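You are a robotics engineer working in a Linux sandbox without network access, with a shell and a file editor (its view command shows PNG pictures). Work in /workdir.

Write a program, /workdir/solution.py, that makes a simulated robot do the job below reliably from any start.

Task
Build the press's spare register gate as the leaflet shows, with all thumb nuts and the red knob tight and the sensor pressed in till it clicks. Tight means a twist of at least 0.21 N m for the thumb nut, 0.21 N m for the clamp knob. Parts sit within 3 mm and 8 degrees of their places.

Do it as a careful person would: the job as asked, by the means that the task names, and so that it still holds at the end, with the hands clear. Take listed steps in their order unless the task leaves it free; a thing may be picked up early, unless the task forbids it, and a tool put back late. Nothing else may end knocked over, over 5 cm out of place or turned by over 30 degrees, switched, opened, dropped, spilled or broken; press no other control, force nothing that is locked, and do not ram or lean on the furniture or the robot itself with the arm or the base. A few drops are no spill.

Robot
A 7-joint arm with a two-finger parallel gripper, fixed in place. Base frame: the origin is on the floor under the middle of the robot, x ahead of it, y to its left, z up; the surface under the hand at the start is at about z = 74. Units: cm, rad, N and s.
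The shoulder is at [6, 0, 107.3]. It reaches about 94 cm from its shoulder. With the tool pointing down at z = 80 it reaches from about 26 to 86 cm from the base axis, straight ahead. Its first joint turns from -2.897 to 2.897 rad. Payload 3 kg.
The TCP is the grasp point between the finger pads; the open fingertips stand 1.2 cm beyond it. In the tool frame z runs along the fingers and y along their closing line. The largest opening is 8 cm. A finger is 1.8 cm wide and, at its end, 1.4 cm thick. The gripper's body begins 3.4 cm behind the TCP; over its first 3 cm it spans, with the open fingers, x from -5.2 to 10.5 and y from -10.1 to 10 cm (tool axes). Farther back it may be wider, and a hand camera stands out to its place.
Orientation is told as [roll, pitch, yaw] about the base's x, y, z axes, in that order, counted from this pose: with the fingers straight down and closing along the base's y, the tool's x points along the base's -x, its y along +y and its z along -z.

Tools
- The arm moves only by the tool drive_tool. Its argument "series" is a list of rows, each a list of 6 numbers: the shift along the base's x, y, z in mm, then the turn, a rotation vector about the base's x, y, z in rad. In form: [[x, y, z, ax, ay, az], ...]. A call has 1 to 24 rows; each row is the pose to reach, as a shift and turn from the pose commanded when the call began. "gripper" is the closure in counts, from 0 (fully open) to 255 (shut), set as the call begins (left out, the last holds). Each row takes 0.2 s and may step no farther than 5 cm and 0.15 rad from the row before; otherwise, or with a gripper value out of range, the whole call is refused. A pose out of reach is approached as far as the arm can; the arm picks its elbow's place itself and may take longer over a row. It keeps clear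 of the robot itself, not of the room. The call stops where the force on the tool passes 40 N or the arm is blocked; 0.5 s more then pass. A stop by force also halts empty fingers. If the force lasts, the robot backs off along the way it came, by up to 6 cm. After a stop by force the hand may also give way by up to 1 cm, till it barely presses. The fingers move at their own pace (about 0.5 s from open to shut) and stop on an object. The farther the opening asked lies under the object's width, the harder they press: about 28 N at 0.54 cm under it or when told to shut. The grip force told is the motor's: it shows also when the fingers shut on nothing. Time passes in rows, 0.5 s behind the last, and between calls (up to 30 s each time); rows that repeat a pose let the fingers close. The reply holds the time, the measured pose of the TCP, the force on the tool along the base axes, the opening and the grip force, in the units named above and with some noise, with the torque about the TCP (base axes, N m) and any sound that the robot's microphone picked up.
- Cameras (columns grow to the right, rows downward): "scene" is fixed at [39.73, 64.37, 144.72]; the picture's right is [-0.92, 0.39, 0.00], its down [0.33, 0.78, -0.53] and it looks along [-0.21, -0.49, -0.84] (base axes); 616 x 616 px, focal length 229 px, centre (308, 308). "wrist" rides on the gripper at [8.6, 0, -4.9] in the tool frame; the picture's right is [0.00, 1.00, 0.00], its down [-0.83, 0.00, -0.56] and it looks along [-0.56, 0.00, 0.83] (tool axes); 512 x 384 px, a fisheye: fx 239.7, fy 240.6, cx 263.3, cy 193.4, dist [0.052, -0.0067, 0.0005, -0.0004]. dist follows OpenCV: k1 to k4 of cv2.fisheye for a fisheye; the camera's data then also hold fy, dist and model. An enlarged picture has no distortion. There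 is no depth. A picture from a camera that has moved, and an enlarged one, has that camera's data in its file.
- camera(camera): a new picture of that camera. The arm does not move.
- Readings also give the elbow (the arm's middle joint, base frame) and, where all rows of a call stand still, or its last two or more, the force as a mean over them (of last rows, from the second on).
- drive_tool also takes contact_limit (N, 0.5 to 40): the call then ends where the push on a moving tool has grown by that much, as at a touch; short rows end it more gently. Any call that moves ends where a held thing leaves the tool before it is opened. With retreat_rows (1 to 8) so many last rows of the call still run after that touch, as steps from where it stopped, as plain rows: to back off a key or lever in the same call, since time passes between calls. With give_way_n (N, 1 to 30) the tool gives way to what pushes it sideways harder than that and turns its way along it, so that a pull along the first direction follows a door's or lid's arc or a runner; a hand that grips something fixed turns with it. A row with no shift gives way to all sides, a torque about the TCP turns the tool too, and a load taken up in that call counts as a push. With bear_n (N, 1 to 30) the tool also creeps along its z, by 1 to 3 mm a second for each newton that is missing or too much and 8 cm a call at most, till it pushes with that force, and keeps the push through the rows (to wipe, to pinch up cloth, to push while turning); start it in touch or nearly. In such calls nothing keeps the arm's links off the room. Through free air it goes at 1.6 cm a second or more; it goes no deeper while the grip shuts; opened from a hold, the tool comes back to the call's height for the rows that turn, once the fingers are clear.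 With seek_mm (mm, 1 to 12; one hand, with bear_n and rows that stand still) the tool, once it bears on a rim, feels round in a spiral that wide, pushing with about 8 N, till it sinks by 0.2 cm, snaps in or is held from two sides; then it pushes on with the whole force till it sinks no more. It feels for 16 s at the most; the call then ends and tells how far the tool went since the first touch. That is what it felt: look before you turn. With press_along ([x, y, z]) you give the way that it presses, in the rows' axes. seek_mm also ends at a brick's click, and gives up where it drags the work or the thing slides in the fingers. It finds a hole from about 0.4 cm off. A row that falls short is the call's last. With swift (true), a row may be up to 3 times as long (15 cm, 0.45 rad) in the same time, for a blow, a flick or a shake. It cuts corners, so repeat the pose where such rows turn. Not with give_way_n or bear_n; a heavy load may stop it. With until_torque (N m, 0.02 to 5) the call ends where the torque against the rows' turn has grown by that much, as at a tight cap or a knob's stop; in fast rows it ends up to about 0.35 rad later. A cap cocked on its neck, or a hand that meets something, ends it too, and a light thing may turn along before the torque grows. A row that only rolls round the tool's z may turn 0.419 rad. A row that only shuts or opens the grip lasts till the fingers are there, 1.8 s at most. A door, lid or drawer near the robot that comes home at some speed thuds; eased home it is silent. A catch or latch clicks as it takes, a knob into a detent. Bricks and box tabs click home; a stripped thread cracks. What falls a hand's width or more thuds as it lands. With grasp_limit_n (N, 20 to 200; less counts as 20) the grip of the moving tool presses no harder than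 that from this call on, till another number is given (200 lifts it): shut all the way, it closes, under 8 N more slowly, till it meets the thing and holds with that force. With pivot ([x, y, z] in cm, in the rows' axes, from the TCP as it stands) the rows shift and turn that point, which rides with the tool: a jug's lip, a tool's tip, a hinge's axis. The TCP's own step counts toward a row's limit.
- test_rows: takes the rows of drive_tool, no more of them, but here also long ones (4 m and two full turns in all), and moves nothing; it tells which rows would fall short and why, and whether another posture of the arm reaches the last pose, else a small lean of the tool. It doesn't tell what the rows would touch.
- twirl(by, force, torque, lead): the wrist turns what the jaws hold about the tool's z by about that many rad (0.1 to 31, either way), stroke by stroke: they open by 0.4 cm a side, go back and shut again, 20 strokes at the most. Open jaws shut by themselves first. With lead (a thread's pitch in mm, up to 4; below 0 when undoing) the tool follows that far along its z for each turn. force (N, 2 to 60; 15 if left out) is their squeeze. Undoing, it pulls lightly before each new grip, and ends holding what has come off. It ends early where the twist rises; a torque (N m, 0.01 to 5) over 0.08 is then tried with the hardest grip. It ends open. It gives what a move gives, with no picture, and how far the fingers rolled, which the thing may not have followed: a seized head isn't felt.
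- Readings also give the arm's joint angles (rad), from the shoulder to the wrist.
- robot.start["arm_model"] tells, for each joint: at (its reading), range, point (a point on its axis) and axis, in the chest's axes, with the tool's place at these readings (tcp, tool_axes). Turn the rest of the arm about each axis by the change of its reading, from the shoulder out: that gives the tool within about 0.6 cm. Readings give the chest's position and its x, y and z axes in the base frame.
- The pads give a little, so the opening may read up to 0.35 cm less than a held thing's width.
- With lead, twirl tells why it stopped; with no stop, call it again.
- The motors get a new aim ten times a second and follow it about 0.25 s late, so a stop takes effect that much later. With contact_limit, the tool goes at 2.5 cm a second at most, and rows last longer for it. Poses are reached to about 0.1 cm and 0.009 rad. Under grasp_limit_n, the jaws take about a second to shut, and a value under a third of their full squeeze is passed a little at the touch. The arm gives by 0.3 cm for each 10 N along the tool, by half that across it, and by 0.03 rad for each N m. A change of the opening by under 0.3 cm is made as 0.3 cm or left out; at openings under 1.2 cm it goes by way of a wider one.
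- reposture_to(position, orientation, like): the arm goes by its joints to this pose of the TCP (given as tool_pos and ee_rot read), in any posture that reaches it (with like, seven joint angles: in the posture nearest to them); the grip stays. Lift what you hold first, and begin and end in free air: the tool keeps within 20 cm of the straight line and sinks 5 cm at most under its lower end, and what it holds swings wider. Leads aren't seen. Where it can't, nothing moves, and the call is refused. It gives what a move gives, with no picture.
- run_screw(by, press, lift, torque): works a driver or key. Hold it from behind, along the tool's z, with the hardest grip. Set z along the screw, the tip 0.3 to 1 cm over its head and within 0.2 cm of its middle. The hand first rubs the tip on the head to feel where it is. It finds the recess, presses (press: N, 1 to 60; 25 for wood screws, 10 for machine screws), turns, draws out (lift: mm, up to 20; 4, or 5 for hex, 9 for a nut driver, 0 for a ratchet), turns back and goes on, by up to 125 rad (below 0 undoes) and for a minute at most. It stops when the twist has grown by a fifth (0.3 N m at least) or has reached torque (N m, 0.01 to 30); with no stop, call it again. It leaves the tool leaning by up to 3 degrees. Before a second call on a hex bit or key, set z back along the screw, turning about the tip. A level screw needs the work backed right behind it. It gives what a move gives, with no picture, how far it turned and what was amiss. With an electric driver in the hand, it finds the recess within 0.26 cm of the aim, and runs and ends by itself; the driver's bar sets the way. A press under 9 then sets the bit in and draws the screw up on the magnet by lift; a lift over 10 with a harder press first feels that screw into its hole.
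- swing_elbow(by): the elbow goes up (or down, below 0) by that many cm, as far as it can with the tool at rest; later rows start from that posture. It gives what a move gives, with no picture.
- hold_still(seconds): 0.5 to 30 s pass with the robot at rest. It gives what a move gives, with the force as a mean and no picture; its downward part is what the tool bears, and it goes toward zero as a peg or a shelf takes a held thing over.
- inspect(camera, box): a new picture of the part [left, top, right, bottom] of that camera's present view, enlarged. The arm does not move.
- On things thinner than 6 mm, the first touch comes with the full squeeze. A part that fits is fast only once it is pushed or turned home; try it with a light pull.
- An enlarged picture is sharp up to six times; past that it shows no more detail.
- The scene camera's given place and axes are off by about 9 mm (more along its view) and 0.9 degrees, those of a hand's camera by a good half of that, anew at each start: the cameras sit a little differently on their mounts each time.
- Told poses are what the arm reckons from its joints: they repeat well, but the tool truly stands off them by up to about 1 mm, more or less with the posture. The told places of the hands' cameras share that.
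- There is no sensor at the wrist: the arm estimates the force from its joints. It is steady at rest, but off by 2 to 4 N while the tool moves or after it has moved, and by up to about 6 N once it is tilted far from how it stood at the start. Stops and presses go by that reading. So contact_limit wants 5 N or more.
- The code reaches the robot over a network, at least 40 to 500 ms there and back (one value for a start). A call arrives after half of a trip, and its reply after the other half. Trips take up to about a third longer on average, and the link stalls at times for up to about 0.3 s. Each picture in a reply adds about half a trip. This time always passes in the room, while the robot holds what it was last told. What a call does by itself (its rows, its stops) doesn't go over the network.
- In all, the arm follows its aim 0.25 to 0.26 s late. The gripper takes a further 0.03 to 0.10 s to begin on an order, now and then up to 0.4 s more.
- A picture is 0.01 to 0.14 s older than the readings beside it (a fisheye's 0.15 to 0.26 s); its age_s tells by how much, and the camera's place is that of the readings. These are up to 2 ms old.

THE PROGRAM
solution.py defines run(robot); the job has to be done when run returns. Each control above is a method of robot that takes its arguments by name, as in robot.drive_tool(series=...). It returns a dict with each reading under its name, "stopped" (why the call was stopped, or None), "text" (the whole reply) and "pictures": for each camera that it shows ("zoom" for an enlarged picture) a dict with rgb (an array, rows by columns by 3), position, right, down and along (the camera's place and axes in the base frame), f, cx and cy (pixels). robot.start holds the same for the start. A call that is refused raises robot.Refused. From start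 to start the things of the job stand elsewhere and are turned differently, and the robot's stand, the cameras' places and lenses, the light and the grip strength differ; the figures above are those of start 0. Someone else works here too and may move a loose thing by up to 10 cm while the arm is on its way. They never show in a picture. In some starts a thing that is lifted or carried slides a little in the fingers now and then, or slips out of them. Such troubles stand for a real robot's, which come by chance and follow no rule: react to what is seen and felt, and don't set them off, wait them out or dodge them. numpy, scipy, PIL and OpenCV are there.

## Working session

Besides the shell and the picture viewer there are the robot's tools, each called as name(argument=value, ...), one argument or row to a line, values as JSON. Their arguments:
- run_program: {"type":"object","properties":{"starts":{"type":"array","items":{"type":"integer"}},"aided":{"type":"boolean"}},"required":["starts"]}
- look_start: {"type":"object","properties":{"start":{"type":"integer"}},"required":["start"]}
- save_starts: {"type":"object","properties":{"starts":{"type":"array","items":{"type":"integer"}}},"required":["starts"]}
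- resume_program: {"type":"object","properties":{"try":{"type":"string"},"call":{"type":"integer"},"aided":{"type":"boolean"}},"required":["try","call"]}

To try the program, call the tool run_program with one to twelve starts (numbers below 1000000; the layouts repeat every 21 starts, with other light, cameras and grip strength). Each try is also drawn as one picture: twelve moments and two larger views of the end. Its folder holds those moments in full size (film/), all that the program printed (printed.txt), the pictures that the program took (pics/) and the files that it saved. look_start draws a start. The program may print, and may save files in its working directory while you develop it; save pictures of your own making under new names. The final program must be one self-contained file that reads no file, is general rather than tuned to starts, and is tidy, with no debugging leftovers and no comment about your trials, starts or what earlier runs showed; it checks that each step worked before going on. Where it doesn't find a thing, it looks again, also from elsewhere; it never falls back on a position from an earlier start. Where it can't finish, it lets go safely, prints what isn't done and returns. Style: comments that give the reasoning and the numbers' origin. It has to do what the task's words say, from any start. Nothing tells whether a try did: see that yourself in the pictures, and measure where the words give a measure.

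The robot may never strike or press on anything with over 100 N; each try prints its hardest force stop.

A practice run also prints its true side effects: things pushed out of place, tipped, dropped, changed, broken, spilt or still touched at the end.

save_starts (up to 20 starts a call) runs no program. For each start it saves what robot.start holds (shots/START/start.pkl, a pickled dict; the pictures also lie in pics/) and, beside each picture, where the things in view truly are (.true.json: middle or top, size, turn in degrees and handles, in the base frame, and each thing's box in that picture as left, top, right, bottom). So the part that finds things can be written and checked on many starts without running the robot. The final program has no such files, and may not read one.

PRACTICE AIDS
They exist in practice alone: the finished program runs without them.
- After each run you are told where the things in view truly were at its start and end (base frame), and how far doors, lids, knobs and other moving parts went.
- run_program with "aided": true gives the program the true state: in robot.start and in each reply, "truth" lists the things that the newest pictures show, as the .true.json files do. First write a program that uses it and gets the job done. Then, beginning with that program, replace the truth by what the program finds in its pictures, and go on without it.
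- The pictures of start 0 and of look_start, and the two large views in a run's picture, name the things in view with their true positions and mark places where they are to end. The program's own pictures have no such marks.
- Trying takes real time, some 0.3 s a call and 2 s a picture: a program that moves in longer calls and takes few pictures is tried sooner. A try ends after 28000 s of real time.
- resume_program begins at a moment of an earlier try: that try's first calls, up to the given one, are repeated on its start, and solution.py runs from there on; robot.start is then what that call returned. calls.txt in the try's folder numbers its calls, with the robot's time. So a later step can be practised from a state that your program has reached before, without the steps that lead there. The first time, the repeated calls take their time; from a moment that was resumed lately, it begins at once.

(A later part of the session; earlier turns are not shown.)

```bash
cd /workdir && cat src/50_arm.py src/55_grasp.py
```

```text
# ---------------------------------------------------------------- the arm
class Trouble(Exception):
    """A step did not work out."""


def polar(T):
    """A tool pose as bearing, radius, height, yaw against the bearing, and lean (two numbers).

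    Paths that are straight in these keep off the robot and inside the range of its last joint,
    which allows a yaw of -2.08 to 3.65 against the bearing.
    """
    upright = T @ DOWN
    axis = np.cross((0, 0, 1), upright[:3, 2])
    lean = axis * np.arctan2(norm(axis), upright[2, 2]) / max(norm(axis), 1e-9)
    yaw = yaw_of(turn(*-lean) @ upright)
    bearing = np.arctan2(T[1, 3], T[0, 3] - SHOULDER[0])
    return np.array([bearing, norm(T[:2, 3] - SHOULDER[:2]), T[2, 3], wrap(yaw - bearing - 0.785) + 0.785,
                     *apply(turn(z=-yaw), lean)[:2]])


def unpolar(v):
    bearing, radius, z, yaw, *lean = v
    return (shift(SHOULDER[0] + radius * np.cos(bearing), radius * np.sin(bearing), z)
            @ turn(z=bearing + yaw) @ turn(*lean) @ DOWN)


def counts(opening):
    """The opening falls evenly from 8 cm at 0 counts to none at 255."""
    return int(np.clip(255 * (1 - opening / 8.05), 0, 255))


class Arm:
    def __init__(self, robot):
        self.robot = robot
        model = robot.start["arm_model"]
        chest = np.array(robot.start["chest position"])
        self.at, self.limits = np.array(model["at"]), np.array(model["range"])
        self.points, self.axes = np.array(model["point"]) + chest, np.array([unit(a) for a in model["axis"]])
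        self.sounds = []
        self.read(robot.start)
        self.home = self.tool           # the tool's pose at the readings self.at
        self.aim, self.trust = self.tool, 0
        self.mount = np.eye(4)

    def read(self, reply):
        self.tool = shift(*reply["tool_pos"])
        self.tool[:3, :3] = Rotation.from_euler("xyz", reply["ee_rot"]).as_matrix() @ DOWN[:3, :3]
        self.joints, self.elbow, self.opening = reply["joint angles"], reply["elbow"], reply["gripper_width"]
        self.squeeze = reply["gripper_force"]  # DEV
        self.force, self.torque = np.array(reply["ft_force"]), np.array(reply["torque"])  # DEV
        self.stopped = reply["stopped"]
        self.sounds += [line for line in reply["text"].splitlines() if line.startswith("heard")]

    def drive(self, poses, **options):
        rows = [between(self.aim, T) * (10, 10, 10, 1, 1, 1) for T in poses]
        try:
            self.read(self.robot.drive_tool(series=np.round(rows, 5).tolist(), **options))
        except self.robot.Refused as refusal:
            raise Trouble(f"a move was refused: {refusal}")
        self.aim = poses[-1]
        if self.stopped or "bear_n" in options:
            self.aim, self.trust = self.tool, 0

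    def follow(self, poses, **options):
        """Drives through the poses, one row each; tells whether it got to the end.

        Rows count from the commanded pose, which is not told.  The measured pose scatters
        round it by half a millimetre, so a running mean of the difference keeps track of it.
        """
        poses = line(self.aim, poses[0], 4.5) + list(poses[1:])
        for k in range(0, len(poses), 24):
            self.drive(poses[k:k + 24], **options)
            off = between(self.aim, self.tool)
            if self.stopped or norm(off[:3]) > 2.5:
                self.aim, self.trust = self.tool, 0
                return False
            self.trust = 1 if norm(off[:3]) > 0.2 or norm(off[3:]) > 0.02 else min(self.trust + 1, 4)
            self.aim = moved(self.aim, off / self.trust)
        return True

    def glide(self, goal, step=1.5, rest=0, **options):
        """A straight move; `rest` rows at its end let the arm come to a stand."""
        return self.follow(line(self.aim, goal, step) + [goal] * rest, **options)

    def rise(self, by, step=1.0, **options):
        return self.glide(shift(z=by) @ self.aim, step, **options)

    def rolls(self, by, step=0.4):
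        """A row in which the fingers move, and then rows that only roll round the tool's z."""
        return [self.aim @ turn(z=a) for a in np.linspace(0, by, int(np.ceil(abs(by) / step)) + 1)]

    def set_opening(self, opening):
        self.drive([self.aim] * 2, gripper=counts(opening))
        if opening and not self.trust:          # rid of its load, the tool springs to the commanded pose
            self.aim, self.trust = self.tool, 1

    def forward(self, q):
        """For each row of joint angles: the tool's pose, and how it moves with them (a radian counting as 30 cm)."""
        R, t, columns = np.tile(np.eye(3), (len(q), 1, 1)), np.zeros((len(q), 3)), []
        for point, axis, angle in zip(self.points, self.axes, (q - self.at).T):
            columns.append((R @ axis, R @ point + t))
            R = R @ Rotation.from_rotvec(np.outer(angle, axis)).as_matrix()
            t = columns[-1][1] - R @ point
        tools = np.tile(np.eye(4), (len(q), 1, 1))
        tools[:, :3, :3], tools[:, :3, 3] = R @ self.home[:3, :3], R @ self.home[:3, 3] + t
        return tools, np.stack([np.c_[np.cross(a, tools[:, :3, 3] - p) / 30, a] for a, p in columns], -1)

    def posture(self, poses):
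        """The joint angles that reach each pose with the elbow up and the wrist unwound, and whether they do."""
        v = np.array([polar(T) for T in poses])
        q = np.c_[v[:, 0], np.tile((0.4, 0, 1.7, 0, 1.04), (len(v), 1)), -v[:, 3]]
        for _ in range(16):
            tools, J = self.forward(q)
            error = np.c_[(poses - tools)[:, :3, 3] / 30,
                          Rotation.from_matrix(poses[:, :3, :3] @ tools[:, :3, :3].transpose(0, 2, 1)).as_rotvec()]
            Jt = J.transpose(0, 2, 1)
            step = (Jt @ np.linalg.solve(J @ Jt + 0.003 * np.eye(6), error[..., None]))[..., 0]
            q = q + step / np.maximum(1, np.abs(step).max(1, keepdims=True) / 0.5)
        return q, norm(error, axis=1) < 0.01

    def slack(self, poses):
        """How far (rad) the joints stay from their limits at each pose; below zero out of reach."""
        q, reached = self.posture(poses)
        limits = self.limits.copy()
        limits[3, 0] = 0.5              # the elbow is straight at 0.47, and the arm is at its longest
        return np.where(reached, np.minimum(q - limits[:, 0], limits[:, 1] - q).min(1), -1.0)

    def wound(self):
        """How far (rad) the shoulder has wandered from its usual posture, as it does over many moves."""
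        return np.abs(self.joints - self.posture(self.tool[None])[0][0])[:3].max()

    def unwind(self):
        """Takes the usual posture again, high over the bench.

        A wound wrist bends by only 33 degrees, so the hand rises in line with the forearm where it has to.
        """
        self.rise(BENCH + 36 - self.aim[2, 3], 3)
        for _ in range(int(max(BENCH + 36 - self.aim[2, 3], 0) / 3)):
            toward = np.cross(self.aim[:3, 2], unit(self.aim[:3, 3] - self.elbow))
            self.follow([moved(self.aim, np.r_[0, 0, 3, toward * min(1, 0.12 / (norm(toward) + 1e-6))])])
        pose = unpolar((polar(self.tool)[0], 50, BENCH + 38, 0, 0, 0))
        try:
            self.read(self.robot.reposture_to(position=pose[:3, 3].tolist(), orientation=[0, 0, float(yaw_of(pose @ DOWN))],
                                              like=self.posture(pose[None])[0][0].tolist()))
        except self.robot.Refused as refusal:
            raise Trouble(f"a move was refused: {refusal}")
        self.aim, self.trust = self.tool, 0

    def picture(self, point=None, radius=None):
        """A wrist picture enlarged round that point, or as wide as an enlarged one can be."""
        centre, half = np.array([263.0, 192.0]), 190
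        if point is not None:
            q = apply(inv(self.tool @ CAMERA @ self.mount), point)
            half = int(np.clip(240 * radius / norm(q), 45, 190))
            centre = np.clip(fisheye(q, LENS) * 240 + centre, half, np.array([512, 384]) - half)
        box = [int(c + s * half) for s in (-1, 1) for c in centre]
        return self.develop(self.robot.inspect(camera="wrist", box=box)["pictures"]["zoom"])

    def develop(self, data):
        # The camera's place is taken from the tool's, so that both share any offset of the readings.
        pic = Picture(data, self.tool @ CAMERA, self.mount)
        pic.hand = [(hand_shape(round(self.opening, 1)), self.tool)]
        return pic


# ---------------------------------------------------------------- choosing a grasp
# Where the pads may take each part: the point between them, the part's axis along which they
# close (3: between x and y), the width there, and a price for holding it badly.  A price of POOR or more only serves
# to move the part to a better spot.
POOR = 2.0
HOLDS = {
    BAR: [((x, 0, 1.0), 1, 2.8, price) for x, price in ((0, 0), (1, 0.4), (-1, 0.4), (2, 1.2), (-2, 1.2), (4, POOR),
                                                        (-4, POOR), (7, 3), (-7, 3))] + [((0, 0, 0.7), 2, 1.4, POOR)],
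    FINGER: [((0, 0, 2.8), 1, 0.8, 0), ((0, 0, 3.3), 1, 0.8, 0.3), ((0, 0, 2.8), 0, 2.0, 0.4),
             ((0, 0, 2), 0, 2.0, POOR), ((0, 0, 2), 2, 4.0, POOR)],
    NUT: [((0, 0, 1.0), 1, 2.8, 0), ((0, 0, 0.8), 2, 1.6, POOR)],
    BLOCK: [((0, 0, 2.75), 1, 1.68, 0), ((0, 0, 3.05), 1, 1.68, 0.3), ((0, 0, 1.7), 1, 1.68, POOR),
            ((0, 0, 2.25), 2, 4.5, POOR), ((0, 0, 2.75), 3, 2.3, 2.5), ((0, 0, 4.1), 1, 0.6, 3), ((0, 0, 4.1), 3, 0.6, 3)],
    SPRING: [((0, 0, 1.1), 1, 1.6, 0), ((0, 0, 1.5), 1, 1.6, 0.3), ((0, 0, 1), 2, 2.0, POOR)],
    BRIDGE: [((0, 2, 0.6), 1, 6.4, 0), ((0, 2.3, 0.6), 0, 2.7, 1.0)] + [((x, 0, 0.6), 1, 2.4, POOR) for x in (-2.6, 2.6)],
    SENSOR: [((0, 0, 4.4), 1, 2.2, 0), ((0, 0, 2.78), 2, 5.55, POOR)] + [((0, 0, z), 1, 1.08, POOR) for z in (1.8, 1.0)],
    PAD: [((x, 0, 1.3), 1, 1.8, 0.3 * abs(x)) for x in (0, 1.5, -1.5)] + [((0, 0, 1.3), 0, 5.0, 0.6), ((0, 0, 1.1), 2, 2.2, POOR)],
    GUIDE: [((x, 0, 1.0), 1, 2.4, 0.3 * abs(x)) for x in (0, 1.5, -1.5, 2.9, -2.9)]
    + [((0, 0, 0.7), 2, 1.4, POOR), ((0, 0, 0.7), 0, 7.6, POOR)],
    KNOB: [((0, 0, 1.0), 1, 3.2, 0), ((0, 0, 0.8), 2, 1.6, POOR)]}
HOLDS[DRIVE] = HOLDS[PINCH] = [((0, 0, z), 1, 2.4, 0.3 * abs(z)) for z in (0, 1.2, -1.2, 2.5, -2.5)]
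MARGINS = (0.1, 0.2, 0.4, 0.8)          # room beside the hand ...
CRAMPED = np.array([1.5, 0.7, 0.2, 0])  # ... and the price of having no more
PLAY = 0.4                              # between each pad and the part on the way down
RELEASE = 0.2                           # and when they let go of it
# Makeshifts for a tight spot: less play, the hand set off to one side (cm), and their prices.
SQUEEZES = [(PLAY, 0, 0), (0.2, 0, 0.7)] + [(play, side * by, price) for side in SIDES for play, by, price
                                            in ((PLAY, 0.35, 0.7), (0.2, 0.35, 1.4), (PLAY, 0.65, 1.5))]
HOVER = 10                              # the height from which the hand comes down on a part
# The hand can pitch by 45 degrees one way and 30 the other before it meets the bench.  A fallen part
# is therefore stood up 15 degrees short, and settles by itself: a block tips over only from 25.
TIP = np.pi / 12
DETOUR = 3.5                            # the price from which it pays to set a part down and take it anew
PAD_POINTS = np.array([(x, 0, z) for x in np.linspace(-0.9, 0.9, 19) for z in np.linspace(-0.7, 1.2, 20)])

# The tool's pose in the part's frame, and where the part is set down on its way (None: in its seat).
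Plan = collections.namedtuple("Plan", "price thing width play grasp stage")


@functools.cache
def symmetries(kind):
    spins = [turn(z=a) for a in np.linspace(0, 2 * np.pi, kind.spins or 24, endpoint=False)]
    if kind in (BLOCK, SENSOR, NUT, KNOB):
        return np.array(spins)
    middle = shift(z=kind.shape.middle[2])
    return np.array(spins + [s @ middle @ turn(y=np.pi) @ inv(middle) for s in spins])


@functools.cache
def grasps(kind):
    """(price, width, the tool's pose in the part's frame), with the hand pitched every 15 degrees."""
    out = []
    # How far the point lies beyond the TCP, and the price of that.  The drive roller goes so deep between
    # the tables that only the last of the fingers fits beside it; a shallow grip helps to turn a low part over.
    depths = [(0.75, 0)] if kind is DRIVE else [(0.5, 0), (0.85, POOR)]
    for (point, axis, width, price), (depth, extra) in itertools.product(HOLDS[kind], depths):
        closing = (turn(z=np.pi / 2), np.eye(4), turn(x=np.pi / 2), turn(z=np.pi / 4))[axis]
        for way, pitch in itertools.product((0, np.pi) if kind.spins == 1 or axis == 2 else (0,), np.arange(-11, 13) * np.pi / 12):
            out.append((max(price, extra) + extra / 4, width, shift(*point) @ closing @ turn(y=pitch) @ turn(z=way) @ DOWN @ shift(z=-depth)))
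    return out


def lean_price(tools):
    """The hand may lean by up to 0.9 rad, though less on the camera's side, and little across the jaws."""
    lean = np.arccos(np.clip(-tools[:, 2, 2], -1, 1))
    across = np.abs(tools[:, 2, 1])
    return np.where((lean < 0.9) & (across < 0.55), 1.5 * lean ** 2 + across, np.inf)


def bite(kind, width, grasp):
    """How widely (cm, rms) the pads touch the part."""
    gap = kind.shape.distance(apply(grasp, PAD_POINTS + (0, width / 2, 0)))
    pts = PAD_POINTS[gap < min(gap.min(), 0.1) + 0.02]
    return norm(pts.std(0)) if len(pts) > 5 else 0.0


class Planner:
    def __init__(self, arm, scene, thing):
        self.arm, self.scene, self.thing, self.kind = arm, scene, thing, thing.kind
        self.reliefs = {}

    def gaps(self, pose, tools, opening):
        spot = tuple(np.round(apply(pose, self.kind.shape.middle)))
        if spot not in self.reliefs:
            self.reliefs[spot] = Relief(self.scene, np.array(spot), 0.1, MARGINS, [self.thing])
        return self.reliefs[spot].gaps(tools, hand_points(round(opening, 1)))

    def reach_price(self, tools):
        slack = np.minimum(*self.arm.slack(np.vstack([tools, shift(z=HOVER) @ tools])).reshape(2, -1))
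        return np.where(slack > 0.1, 2 * np.maximum(0.4 - slack, 0), np.inf)

    def leaning(self, pose, grasp):
        return lean_price(pose @ symmetries(self.kind) @ grasp).min()

    def options(self, pose, grasp, near):
        """The turns of the part into itself that leave the hand upright enough, and their prices."""
        turns = symmetries(self.kind)
        price = lean_price(pose @ turns @ grasp)
        turns, price = turns[price < np.inf], price[price < np.inf]
        # Of equally good ones, the one that needs least turning of the hand.
        return turns, price + 0.03 * np.abs([polar(T)[3] - polar(near)[3] for T in pose @ turns @ grasp])

    def pick(self, pose, width, grasp, aside):
        """The price of taking the part at that pose, the pads' play, and the grasp, turned and raised as need be.

        With `aside` the pads may also take it off their middle.
        """
        turns, base = self.options(pose, grasp, self.arm.tool)
        best = np.inf, None, None
        if not len(turns):
            return best
        upright = pose @ turns @ grasp
        base = base + self.reach_price(upright)
        for miss in self.scene.misses:
            base += [1.5 * (norm(between(miss, T) * (1, 1, 1, 3, 3, 3)) < 1) for T in upright]
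        for play, by, extra in SQUEEZES:
            if base.min() + extra < best[0] and (aside or not by) and width + 2 * play <= 8:
                tools = upright @ shift(x=by)
                gaps = np.minimum(*(self.gaps(pose, T, width + 2 * play) for T in (tools, tools @ shift(z=-2))))
                lift = np.maximum(0.2 - gaps, 0)
                price = base + extra + CRAMPED[:, None] + 2 * lift
                margin, k = np.unravel_index(price.argmin(), price.shape)
                held = inv(pose) @ shift(z=lift[margin, k]) @ tools[k]
                hold = bite(self.kind, width, held)
                price = price[margin, k] + 8 * max(0.38 - hold, 0)
                if hold > 0.2 and price < best[0]:
                    best = price, play, held
        return best

    def place(self, goal, width, grasp, near, tips=(0,)):
        """The price of setting the part down at the goal, and its pose against the goal as it is let go."""
        best, skin = (np.inf, None), self.kind.shape.skin(1.0)
        for tip in tips:
            turns, price = self.options(goal, grasp @ turn(y=tip), near)
            if len(turns):
                tools = goal @ turns @ grasp @ turn(y=tip)
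                tools[:, 2, 3] += [apply(goal, skin)[:, 2].min() - apply(T @ inv(grasp), skin)[:, 2].min() for T in tools]
                gaps = self.gaps(goal, tools, width + 2 * RELEASE)
                price += np.where(gaps > 0.05, CRAMPED[:, None] + 4 * np.maximum(0.2 - gaps, 0), np.inf).min(0)
                price += self.reach_price(tools) + 6 * abs(tip)
                if price.min() < best[0]:
                    best = price.min(), inv(goal) @ tools[price.argmin()] @ inv(grasp)
        return best

    def arc(self, goal, width, grasp):
        """The longest clockwise stroke of the hand round a stud: its price, the nut's turn at its start, its length."""
        if grasp[2, 2] > -0.997:        # a leaning hand cannot roll about the stud
            return np.inf, None, 0
        step = 0.1
        turns = np.array([turn(z=a) for a in np.arange(3.5, -1.95, -step) - polar(goal @ grasp)[3]])
        tools = goal @ turns @ grasp
        free = (self.gaps(goal, tools, width + 2 * PLAY) > 0.12) & (self.reach_price(tools) < np.inf)
        best = np.inf, None, 0
        for cramped, row in zip(CRAMPED[1:], free[1:]):
            for clear, run in itertools.groupby(range(len(row)), row.__getitem__):
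                run = list(run)
                n = min(len(run) - 1, 30)
                if clear and n > 6 and cramped + 1 / (n * step) < best[0]:
                    best = cramped + 1 / (n * step), turns[run[(len(run) - n) // 2]], n * step
        return best

    def carry(self, start, goal, final=True):
        """The cheapest way to bring the part from one pose to the other with one grasp, or None."""
        screwed, tips = final and self.kind in SCREWED, (0,) if final else (0, TIP, -TIP)
        options = [(price + self.leaning(start, G) + min(self.leaning(goal, G @ turn(y=a)) for a in tips), price, width, G)
                   for price, width, G in grasps(self.kind) if (price < POOR or not final) and not (screwed and G[2, 2] > -0.99)]
        best, limit = None, 9.0 if final else 11.0
        for least, price, width, grasp in sorted(options, key=lambda o: o[0]):
            if least >= limit:
                break
            taking, play, grasp = self.pick(start, width, grasp, not final)
            price += taking
            if price < limit:
                price += (self.arc(goal, width, grasp) if screwed else self.place(goal, width, grasp, start @ grasp, tips))[0]
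            if price < limit:
                best, limit = Plan(price, self.thing, width, play, grasp, None if final else goal), price
        return best

    def effort(self, pose):
        """The least price of lifting the part from that pose."""
        best = np.inf
        for price, width, grasp in sorted(grasps(self.kind), key=lambda g: g[0] + self.leaning(pose, g[2])):
            if price + self.leaning(pose, grasp) < best:
                best = min(best, price + self.pick(pose, width, grasp, True)[0])
        return best

    def stages(self):
        """For each way the part can lie, the roomiest spot on the bench within easy reach."""
        scene, shape = self.scene, self.kind.shape
        spots = apply(scene.base.pose, [(x, y, 0) for x in range(-26, 32, 2) for y in range(-44, 45, 2)])
        spots = spots[[scene.inland(p) > shape.size / 2 + 4 for p in spots]]
        awkward = (0.5 * np.maximum(np.abs(norm(spots[:, :2] - SHOULDER[:2], axis=1) - 50) - 8, 0)
                   + 0.04 * norm(spots - self.thing.middle, axis=1))
        margins = np.array([1.5, 3, 4.5, 6, 8])
        relief = Relief(scene, scene.base.middle, 0.5, margins, [self.thing])
        found = []
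        for rest in self.kind.bench_rests:
            for yaw in self.kind.yaws(rest, 0.8 * shape.size):
                lying = turn(z=yaw_of(scene.base.pose) + yaw) @ rest
                poses = np.array([shift(*p) @ lying for p in spots])
                room = ((relief.gaps(poses, shape.skin(1.5)) > -0.2) * margins[:, None]).max(0)
                if room.any():
                    found.append(poses[np.where(room > 0, room - awkward, -np.inf).argmax()])
        return found

    def cheapest(self, start, stages):
        plans = [self.carry(start, stage, False) for stage in stages]
        return min(filter(None, plans), key=lambda plan: plan.price, default=None)

    def detour(self, goal):
        """The first move of the shortest way to the goal over up to three stages, or None."""
        stages = self.stages()
        ends = [stage for stage in stages if (plan := self.carry(stage, goal)) and plan.price < DETOUR]
        for _ in range(3):
            if plan := self.cheapest(self.thing.pose, ends):
                return plan
            stages = [stage for stage in stages if not any(stage is end for end in ends)]
            ends = [stage for stage in stages if any(self.carry(stage, end, False) for end in ends)]
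        return None

    def behind(self, way, length):
        """For a push along that way: the opening and the tool's first pose, with a fingertip behind the part."""
        thing = self.thing
        skin = apply(thing.pose, thing.shape.skin(0.5))
        foot, top, rear = skin[:, 2].min(), skin[:, 2].max(), ((thing.middle - skin) @ way).max()
        yaw, roll, pitch = np.reshape(np.meshgrid(np.arange(24) * np.pi / 12, (0, 0.3, -0.3), np.linspace(-0.5, 0.5, 5)), (3, -1))
        turns = np.array([turn(z=np.arctan2(way[1], way[0]) + c) @ turn(a, b) @ DOWN for c, a, b in zip(yaw, roll, pitch)])
        with_part, without = (Relief(self.scene, thing.middle, 0.1, (0.2,), but) for but in ([], [thing]))
        best = np.inf, None
        # Both fingers shut, or either of them alone; close behind the part, or with room for any turn of the tip.
        for (opening, y), back in itertools.product(((0, 0), (8, 4.7), (8, -4.7)), (1.1, 1.9)):
            tools = shift(*(thing.middle - (rear + back) * way)[:2], foot) @ turns @ shift(0, -y, -1.2)
            lift = np.maximum(0.15 - with_part.gaps(tools, hand_points(opening))[0], 0)
            for ahead in np.linspace(0, back + length, 12)[1:]:
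                low = lift < top - foot - 0.5
                gaps = without.gaps(shift(*ahead * way) @ tools[low], hand_points(opening))[0]
                lift[low] = np.maximum(lift[low], 0.15 - gaps)
            tools[:, 2, 3] += lift
            # A low push with a flat side of an upright finger is the steadiest.
            price = np.where(lift < top - foot - 0.5, lift + np.hypot(roll, pitch) + 0.5 * np.abs(np.sin(2 * yaw)), np.inf)
            price += self.reach_price(tools)
            if price.min() < best[0]:
                k = price.argmin()
                best = price[k], (opening, tools[k], shift(*(back - 0.8 + length) * way) @ tools[k])
        return best[1]

    def shove(self):
        """A push that slides the part to where it is easiest to take: the opening and the tool's two poses, or None."""
        thing, scene, others = self.thing, self.scene, self.scene.blockers(self.thing)
        snug = min(scene.clearance(thing.shape, thing.pose, others), 0) - 0.15
        here, options = thing.pose, []
        for way in [np.array([np.cos(a), np.sin(a), 0]) for a in np.arange(16) * np.pi / 8]:
            for length in np.arange(0.5, 7, 0.5):
                pose = shift(*length * way) @ here
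                if scene.clearance(thing.shape, pose, others) < snug or scene.inland(thing.middle + length * way) < 4:
                    break
                if length in (1.5, 3.5, 6.5) and (push := self.behind(way, length)):
                    options.append((min(self.effort(pose), 12) - 0.2 * length, push))
        return min(options, key=lambda o: o[0], default=(0, None))[1]
```

```bash
cd /workdir && cat src/60_survey.py src/65_handle.py
```

```text
# ---------------------------------------------------------------- getting about and looking round
# Turn against the base, pitch and distance of the views that calibrate the camera: turns of over a
# quarter circle show its sideways error, and the pitches its error in height.
CALIBRATION_VIEWS = ((-1.2, 0.1, 30), (0, 0.55, 29), (1.3, 0.1, 30), (2.6, 0.25, 29), (1.3, 0.45, 29), (0, 0, 32))
# Spots in the gate's frame whose pictures, each 40 cm wide, cover the bench within the arm's reach.
SURVEY_SPOTS = ((-4, 36), (14, 24), (14, -8), (18, -38), (-8, -42), (-12, -18), (-12, 10))


def view_pose(point, distance, yaw, pitch):
    """The tool's pose that has the point in the middle of the picture."""
    return shift(*point) @ turn(z=yaw) @ turn(y=pitch) @ DOWN @ shift(*-apply(CAMERA, (0, 0, distance)))


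class Surveyor:
    def __init__(self, robot):
        self.arm = Arm(robot)
        self.scene = None
        self.held = None                # the thing in the hand,
        self.grip = None                # its pose in the tool's frame,
        self.width = None               # and the opening on it
        self.spot = None                # where the hand was last at work

    def carried_points(self):
        pts = hand_points(round(self.arm.opening, 1))
        return pts if self.held is None else np.vstack([pts, apply(self.grip, self.held.shape.skin(0.6))])

    def route(self, corners):
        """Poses through these polar ones, three to a row, lifted 1.5 cm clear of all that is in the way.

        They also keep 5 cm over the bench, higher than any part that someone may have moved.
        """
        path = [unpolar(corners[0])]
        for a, b in zip(corners, corners[1:]):
            # Rows of at most 4 cm and 0.13 rad.
            rows = max(norm((b - a)[:3] * (max(a[1], b[1]), 1, 1)) / 4, (abs(b[0] + b[3] - a[0] - a[3]) + norm((b - a)[4:])) / 0.13)
            path += [unpolar(v) for v in np.linspace(a, b, 3 * int(rows) + 4)[1:]]
        path = np.array(path)
        if self.scene is not None:
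            relief = Relief(self.scene, self.scene.base.middle, 0.5, (1.5,), [self.held])
            relief.widened[0] = np.maximum(relief.widened[0], self.scene.bench + 3.5)
            need = path[:, 2, 3] + 1.5 - relief.gaps(path, self.carried_points())[0]
            need = np.maximum(path[:, 2, 3], maximum_filter1d(need, 5))
            path[:, 2, 3] = np.minimum(np.maximum.accumulate(need), np.maximum.accumulate(need[::-1])[::-1])
        return path[::3]

    def way(self, goal):
        """The rows to the goal: straight up, over whatever is in the way, and straight down."""
        arm = self.arm
        a, b = polar(arm.aim), polar(goal)
        path = self.route([a, b])
        if arm.slack(path).min() < 0.1:
            # Only from 45 to 62 cm off the shoulder can the hand take every turn and lean.
            easy = [np.r_[v[0], np.clip(v[1], 45, 62), v[2:]] for v in (a, b)]
            path = max(path, self.route([a, *easy, b]), key=lambda p: np.minimum(arm.slack(p) - 0.1, 0).sum())
        poses = [arm.aim]
        for k, corner in enumerate(list(path) + [goal]):
            if norm(between(poses[-1], corner)) > 0.05:
                if 0 < k < len(path):
                    poses += line(poses[-1], corner, 4.5, 0.14)
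                else:           # at either end the arm gets a row to catch up, so that it cuts no corner
                    poses += [poses[-1]] * (k > 0) + line(poses[-1], corner, 2.5) + [corner]
        return poses[1:] + [goal, goal]

    def travel(self, goal):
        arm = self.arm
        if arm.wound() > (1.2 if self.held is None else 2.0):
            note("unwind first", np.array(arm.joints))  # DEV
            arm.unwind()
        there = arm.follow(self.way(goal))
        if not arm.stopped and (not there or (abs(arm.joints[4]) > 1.9 and arm.joints[5] < 0)):
            note("unwind", there, np.array(arm.joints), polar(goal))  # DEV
            arm.unwind()
            arm.follow(self.way(goal))
        self.track()
        if norm(between(arm.tool, goal)) > 0.5:
            raise Trouble(f"the arm did not get where it should: {arm.stopped or 'out of reach'}")

    def track(self):
        if self.held is not None:
            self.held.pose = self.arm.tool @ self.grip

    def look_at(self, point, distance, radius, side=0.0, pitch=0.45, thing=None):
        """A picture of that point, or None if the arm cannot get there.

        The hand's turn and pitch are as near to the given ones as its reach and a free view of the thing allow.
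        At a pitch of 0.6 the camera would look straight down.
        """
        bearing = np.arctan2(point[1], point[0] - SHOULDER[0])
        sides, pitches = np.reshape(np.meshgrid(np.arange(-1.6, 3.3, 0.4), (0.45, 0.25, 0.05, -0.15, -0.35)), (2, -1))
        poses = np.array([view_pose(point, distance, bearing + a, b) for a, b in zip(sides, pitches)])
        cost = np.where(self.arm.slack(poses) > 0.2, 0.4 * np.abs(sides - side) + np.abs(pitches - pitch), np.inf)
        cost[Relief(self.scene, point, 0.5, (2.5,)).gaps(poses, self.carried_points())[0] < 2.5] = np.inf
        if thing is not None:
            cost += [2 * self.scene.hidden(thing, pose) for pose in poses]
        if cost.min() == np.inf:
            return None
        self.travel(poses[cost.argmin()])
        return self.arm.picture(point, radius)

    def examine(self, thing):
        """Close, slanting pictures of a thing from three sides."""
        radius = thing.shape.size / 2 + 3
        pics = [self.look_at(thing.middle, max(20, 2 * radius), radius, side, 0.05, thing) for side in (-1.2, 0.8, 2.8)]
        return [pic for pic in pics if pic]

    def verify(self, thing):
        """Measures a doubtful thing closely.  Tells whether it is there, and keeps it in the scene only then."""
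        scene, seen = self.scene, Thing(thing.kind, thing.pose)
        self.arm.set_opening(8)
        pics = self.examine(thing)
        thing.pose, merit = scene.study(thing, pics) if pics else (thing.pose, 0)
        note("verify", thing.kind.name, apply(inv(scene.base.pose), seen.middle), apply(inv(scene.base.pose), thing.middle), thing.pose[2, :3], merit, truly(thing))  # DEV
        if pics: show("verify", pics, [thing])  # DEV
        thing.studied = merit > 0.45
        if not thing.studied:
            scene.things.remove(thing)
            scene.ghosts.append(seen)
        return thing.studied

    def take_in(self, view):
        """Brings the scene up to date; the likeliest places of a part that is still missing get a close look."""
        scene = self.scene
        scene.update(view)
        for kind in COUNTS:
            if scene.missing(kind):
                for merit, pose in scene.find(kind, view, scene.missing(kind) + 2, kind.rests):
                    if merit > 0.15 and scene.missing(kind):
                        note("maybe", kind.name, merit)  # DEV
                        scene.things.append(Thing(kind, pose))
                        self.verify(scene.things[-1])
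        scene.map_clutter(view)

    def find_base(self):
        """Finds the base in the first picture, else in a sweep from side to side, and calibrates on it."""
        arm = self.arm
        for bearing in (None, 0, 0.6, 1.2, -0.6, -1.2):
            if bearing is None:
                pic = arm.develop(arm.robot.start["pictures"]["wrist"])
            else:
                self.travel(unpolar((bearing, 42, BENCH + 38, 0, 0, 0.2)))
                pic = arm.develop(arm.robot.camera(camera="wrist")["pictures"]["wrist"])
            found = spot_base(pic)
            if not found or found[0][1] < 0.45:
                continue
            base, pics = found[0][0], []
            for yaw, pitch, distance in CALIBRATION_VIEWS:
                middle = apply(base, (0, 0, 3))
                pose = view_pose(middle, distance, yaw_of(base) + yaw, pitch)
                if arm.slack(pose[None])[0] > 0.1:
                    self.travel(pose)
                    pics.append(arm.picture(middle, 0.52 * distance))
            mount, base, misfit = calibrate(pics, base)
            note("calibrated", mount[:3, 3], base[:3, 3], misfit, len(pics))  # DEV
            if len(pics) >= 4 and misfit < 1.2:
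                arm.mount, self.scene = mount, Scene(base, pics)
                return pics
        raise Trouble("the gate's base was not found")

    def survey(self, pics=()):
        """Looks over the whole bench."""
        scene = self.scene
        pics = list(pics) + [self.look_at(apply(scene.base.pose, (*spot, 0)), 37, 18.5) for spot in SURVEY_SPOTS]
        corners = apply(scene.base.pose, [(x, y, 0) for x in (-28, 36) for y in (-60, 54)])[:, :2]
        view = TopView([p for p in pics if p], corners.min(0), corners.max(0), scene.bench + 1)
        if scene.outline is None:
            scene.map_bench(view)
        self.take_in(view)

    def look_round(self, point):
        """Looks at what lies within 15 cm of a point, from above and from two sides because the towers hide much."""
        point = np.array([*point[:2], self.scene.bench])
        pics = [self.look_at(point, 34, 18, *view) for view in ((-1.2, 0.25), (0.4, 0.45), (2.0, 0.25))]
        if any(pics):
            self.take_in(TopView([p for p in pics if p], point[:2] - 16, point[:2] + 16, point[2] + 1))

    def search(self):
        """Looks ever more widely for as long as any part is missing."""
        scene = self.scene
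        if scene.missing(*COUNTS):
            self.survey()
        if scene.missing(*COUNTS):
            scene.ghosts = []
        for spot in ((0, 8), (0, -8)) + SURVEY_SPOTS:
            if scene.missing(*COUNTS):
                self.look_round(apply(scene.base.pose, (*spot, 0)))


# ---------------------------------------------------------------- handling a part
def displacement(shape, A, B):
    """How far any point of the shape moves from one pose to the other."""
    return norm(apply(A, shape.skin(2.0)) - apply(B, shape.skin(2.0)), axis=1).max()


class Handler(Surveyor):
    def measure(self, thing, grasp):
        """Measures a part from two heights on the way down to it; tells whether it lies where it was known to."""
        arm, scene, known = self.arm, self.scene, thing.pose
        blockers = scene.blockers(thing)
        pics, merit = [arm.picture(thing.middle, thing.shape.size / 2 + 3)], 0
        if scene.hidden(thing, arm.tool) < 0.5:
            thing.pose, merit = scene.locate(thing.kind, known, pics, 1.0, blockers, 0.1)
        elif thing.studied:             # a tower is in the way, so the views from the sides have to do
            merit = 1
        note("far", merit, between(known, thing.pose))  # DEV
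        if merit > (0.3 if thing.studied else 0.55):
            if displacement(thing.shape, known, thing.pose) > 0.5:
                thing.studied = False
                return False
            arm.glide(shift(z=2) @ thing.pose @ grasp @ shift(z=-2), 2.0, rest=2)
            if scene.hidden(thing, arm.tool) > 0.5:
                return True
            pics.append(arm.picture(thing.middle, thing.shape.size / 2 + 1))
            windows = (0.25, 0.15, 0.08, 0.08)
            sigma = np.array([0.3, 0.3, 0.05, 0.005, 0.005, 0.05])
            thing.pose = fit(thing.shape, thing.pose, pics, sigma, windows, blockers)[0]
            merit = fit(thing.shape, thing.pose, pics[1:], 0.03 * FLAT, windows[2:], blockers)[1]
            note("near", merit, between(known, thing.pose), "low", apply(thing.pose, thing.shape.skin(0.5))[:, 2].min() - scene.bench, truly(thing))  # DEV
            show("take", pics, [thing])  # DEV
            if merit > (0.25 if thing.studied else 0.4):
                return True
            arm.rise(HOVER, 2.5)
        show("gone", pics, [thing])  # DEV
        thing.pose = known
        if not self.verify(thing):
            raise Trouble(f"the {thing.kind.name} is not where it was")
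        return False

    def take(self, plan):
        """Grips the part and lifts it; returns False if it has moved so far that it needs a new plan."""
        arm, thing, grasp = self.arm, plan.thing, plan.grasp
        self.spot, arm.sounds = thing.middle, []
        self.scene.misses.append(thing.pose @ grasp)        # till it has worked
        self.travel(shift(z=HOVER) @ thing.pose @ grasp)
        arm.set_opening(plan.width + 2 * plan.play)
        if not self.measure(thing, grasp):
            if norm(thing.middle - self.spot) > 0.4:
                self.scene.misses.pop()
            return False
        tool = thing.pose @ grasp
        arm.follow(line(arm.aim, tool @ shift(z=-2), 0.5) + line(tool @ shift(z=-2), tool, 0.4), contact_limit=7)
        note("down", arm.stopped, between(tool, arm.tool), arm.force)  # DEV
        there = norm(between(tool, arm.tool)[:3]) < 0.3
        if there:
            arm.set_opening(0)
        note("shut", arm.opening, plan.width, arm.force, arm.squeeze)  # DEV
        if not there or not -0.45 < arm.opening - plan.width < 0.25:
            arm.set_opening(max(plan.width + 2 * plan.play, arm.opening))
            raise Trouble(f"the fingers did not get hold of the {thing.kind.name}")
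        self.scene.misses.pop()
        # The jaws centre and square the part; the rest of its pose in the hand is as measured.
        off = inv(arm.tool) @ tool
        self.held, self.width, thing.studied = thing, arm.opening, False
        self.grip = shift(off[0, 3], 0, off[2, 3]) @ turn(y=rotvec(off)[1]) @ inv(grasp)
        for _ in range(4):              # till the camera has a free view of it
            arm.rise(3, 0.8, rest=1)
            self.track()
            if self.scene.hidden(thing, arm.tool) < 0.3:
                break
        self.check_grip()
        return True

    def dislodge(self, thing):
        """Pushes a part out of a corner where the fingers cannot get at it, once it is sure to lie there."""
        arm, scene = self.arm, self.scene
        self.spot = thing.middle
        if thing.studied:
            push = Planner(arm, scene, thing).shove()
            if push is None:
                thing.studied = False
                raise Trouble(f"no way was found to take the {thing.kind.name}")
            opening, start, end = push
            arm.set_opening(opening)
            self.travel(shift(z=3) @ start)
            if arm.glide(start, 0.4, contact_limit=7):
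                arm.glide(end, 0.4, contact_limit=10)
            slid = between(start, arm.tool)[:3] * (1, 1, 0)
            note("shoved", opening, arm.stopped, between(start, end), slid, "lean", np.degrees(np.arccos(-start[2, 2])))  # DEV
            arm.glide(shift(*-0.3 * unit(between(start, end)[:3])) @ arm.aim)
            arm.rise(6, rest=1)
            thing.pose = shift(*slid * max(1 - 0.7 / (norm(slid) + 1e-6), 0)) @ thing.pose
        if not self.verify(thing):
            raise Trouble(f"the {thing.kind.name} is not where it was")

    def holding(self):
        return self.held is not None and self.arm.opening > self.width - 0.3

    def check_grip(self):
        """Measures how the part lies in the hand; returns the picture."""
        arm, thing = self.arm, self.held
        self.track()
        if not self.holding():
            raise Trouble(f"the {thing.kind.name} slipped out of the hand")
        pic = arm.picture(thing.middle, min(thing.shape.size / 2 + 1.5, 7))
        # Between the pads a part can only slide, and that mostly downward, or swing about the closing line.
        axes, closing = np.eye(4), arm.tool[:3, 1]
        level = unit(np.cross(closing, (0, 0, 1)))
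        axes[:3, :3] = np.c_[level, closing, np.cross(level, closing)]
        pose, support = refit(thing.shape, thing.pose, [pic], np.array([0.07, 0.03, 0.1, 0.005, 0.03, 0.005]),
                              (0.25, 0, 1.2, 0, 0.4, 0), self.scene.blockers(thing), axes)
        was, thing.pose = thing.pose, pose  # DEV
        note("in hand", support, apply(inv(axes), thing.middle - apply(was, thing.shape.middle)), between(was, pose)[3:] @ closing, arm.opening, truly(thing))  # DEV
        show("hand", [pic], [thing])  # DEV
        if support < 0.4:
            raise Trouble(f"the {thing.kind.name} cannot be made out in the hand")
        self.grip = inv(arm.tool) @ pose
        self.track()
        return pic

    def let_go(self, rise):
        self.arm.set_opening(self.width + 0.1 + 2 * RELEASE)
        self.held = None
        self.arm.rise(rise, rest=2)

    def set_down(self, stage):
        """Sets the part down gently at the stage; tells whether the hand had room for that."""
        arm, thing = self.arm, self.held
        for _ in range(3):
            grip = self.grip
            price, spin = Planner(arm, self.scene, thing).place(stage, self.width, inv(grip), arm.tool, (0, TIP, -TIP))
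            if price == np.inf:
                return False
            self.travel(shift(z=2) @ stage @ spin @ inv(grip))
            self.check_grip()
            if displacement(thing.shape, grip, self.grip) < 0.3:
                break
        self.touch_down(stage @ spin @ inv(self.grip))
        thing.pose = stage
        return True

    def touch_down(self, tool):
        for push in (6, 12):            # a leaning hand may feel 6 N in free air
            self.arm.glide(shift(z=-0.1) @ tool, 0.3, contact_limit=push)
            if self.arm.tool[2, 3] < tool[2, 3] + 0.2:
                break
        self.track()
        note("set down", self.arm.stopped, between(tool, self.arm.tool))  # DEV
        self.let_go(5)

    def put_away(self):
        """Sets what the hand holds on a free spot of the bench, as it best can."""
        arm, thing = self.arm, self.held
        planner = Planner(arm, self.scene, thing)
        stages = sorted(planner.stages(),
                        key=lambda stage: planner.place(stage, self.width, inv(self.grip), arm.tool)[0])
        if not stages:
            raise Trouble(f"there is no room to set the {thing.kind.name} down")
        try:
            self.check_grip()
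            if self.set_down(stages[0]):
                return
        except Trouble:
            if not self.holding():
                raise
        # Its pose in the hand is unknown or awkward: the hand keeps its lean and goes down till it touches.
        low = apply(arm.tool, self.carried_points())[:, 2].min()
        tool = shift(*(apply(stages[0], thing.shape.middle) - thing.middle)[:2], self.scene.bench - low) @ arm.tool
        self.travel(shift(z=3) @ tool)
        self.touch_down(shift(z=-1) @ tool)

    def lower(self, goal, gap):
        """Lowers the part to within `gap` of the goal, feeling for the way in where it meets a rim."""
        arm, thing = self.arm, self.held

        def home():
            self.track()
            return thing.middle[2] - apply(goal, thing.shape.middle)[2] < gap

        tool = goal @ inv(self.grip)
        for first in (True, False):
            arm.glide(shift(*(arm.aim - tool)[:2, 3], -0.1) @ tool, 0.25, contact_limit=6)
            note("lowered", arm.stopped is None, between(tool, arm.tool), arm.force)  # DEV
            if not home():
                self.check_grip()           # it may have slid, and so be lower than it seems
            if first and not home():
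                arm.drive([arm.aim] * 2, bear_n=7, seek_mm=3, press_along=[0, 0, -1])
                note("sought", (arm.stopped or "")[:20], between(tool, arm.tool), arm.force)  # DEV
            if home():
                return True
        return False
```

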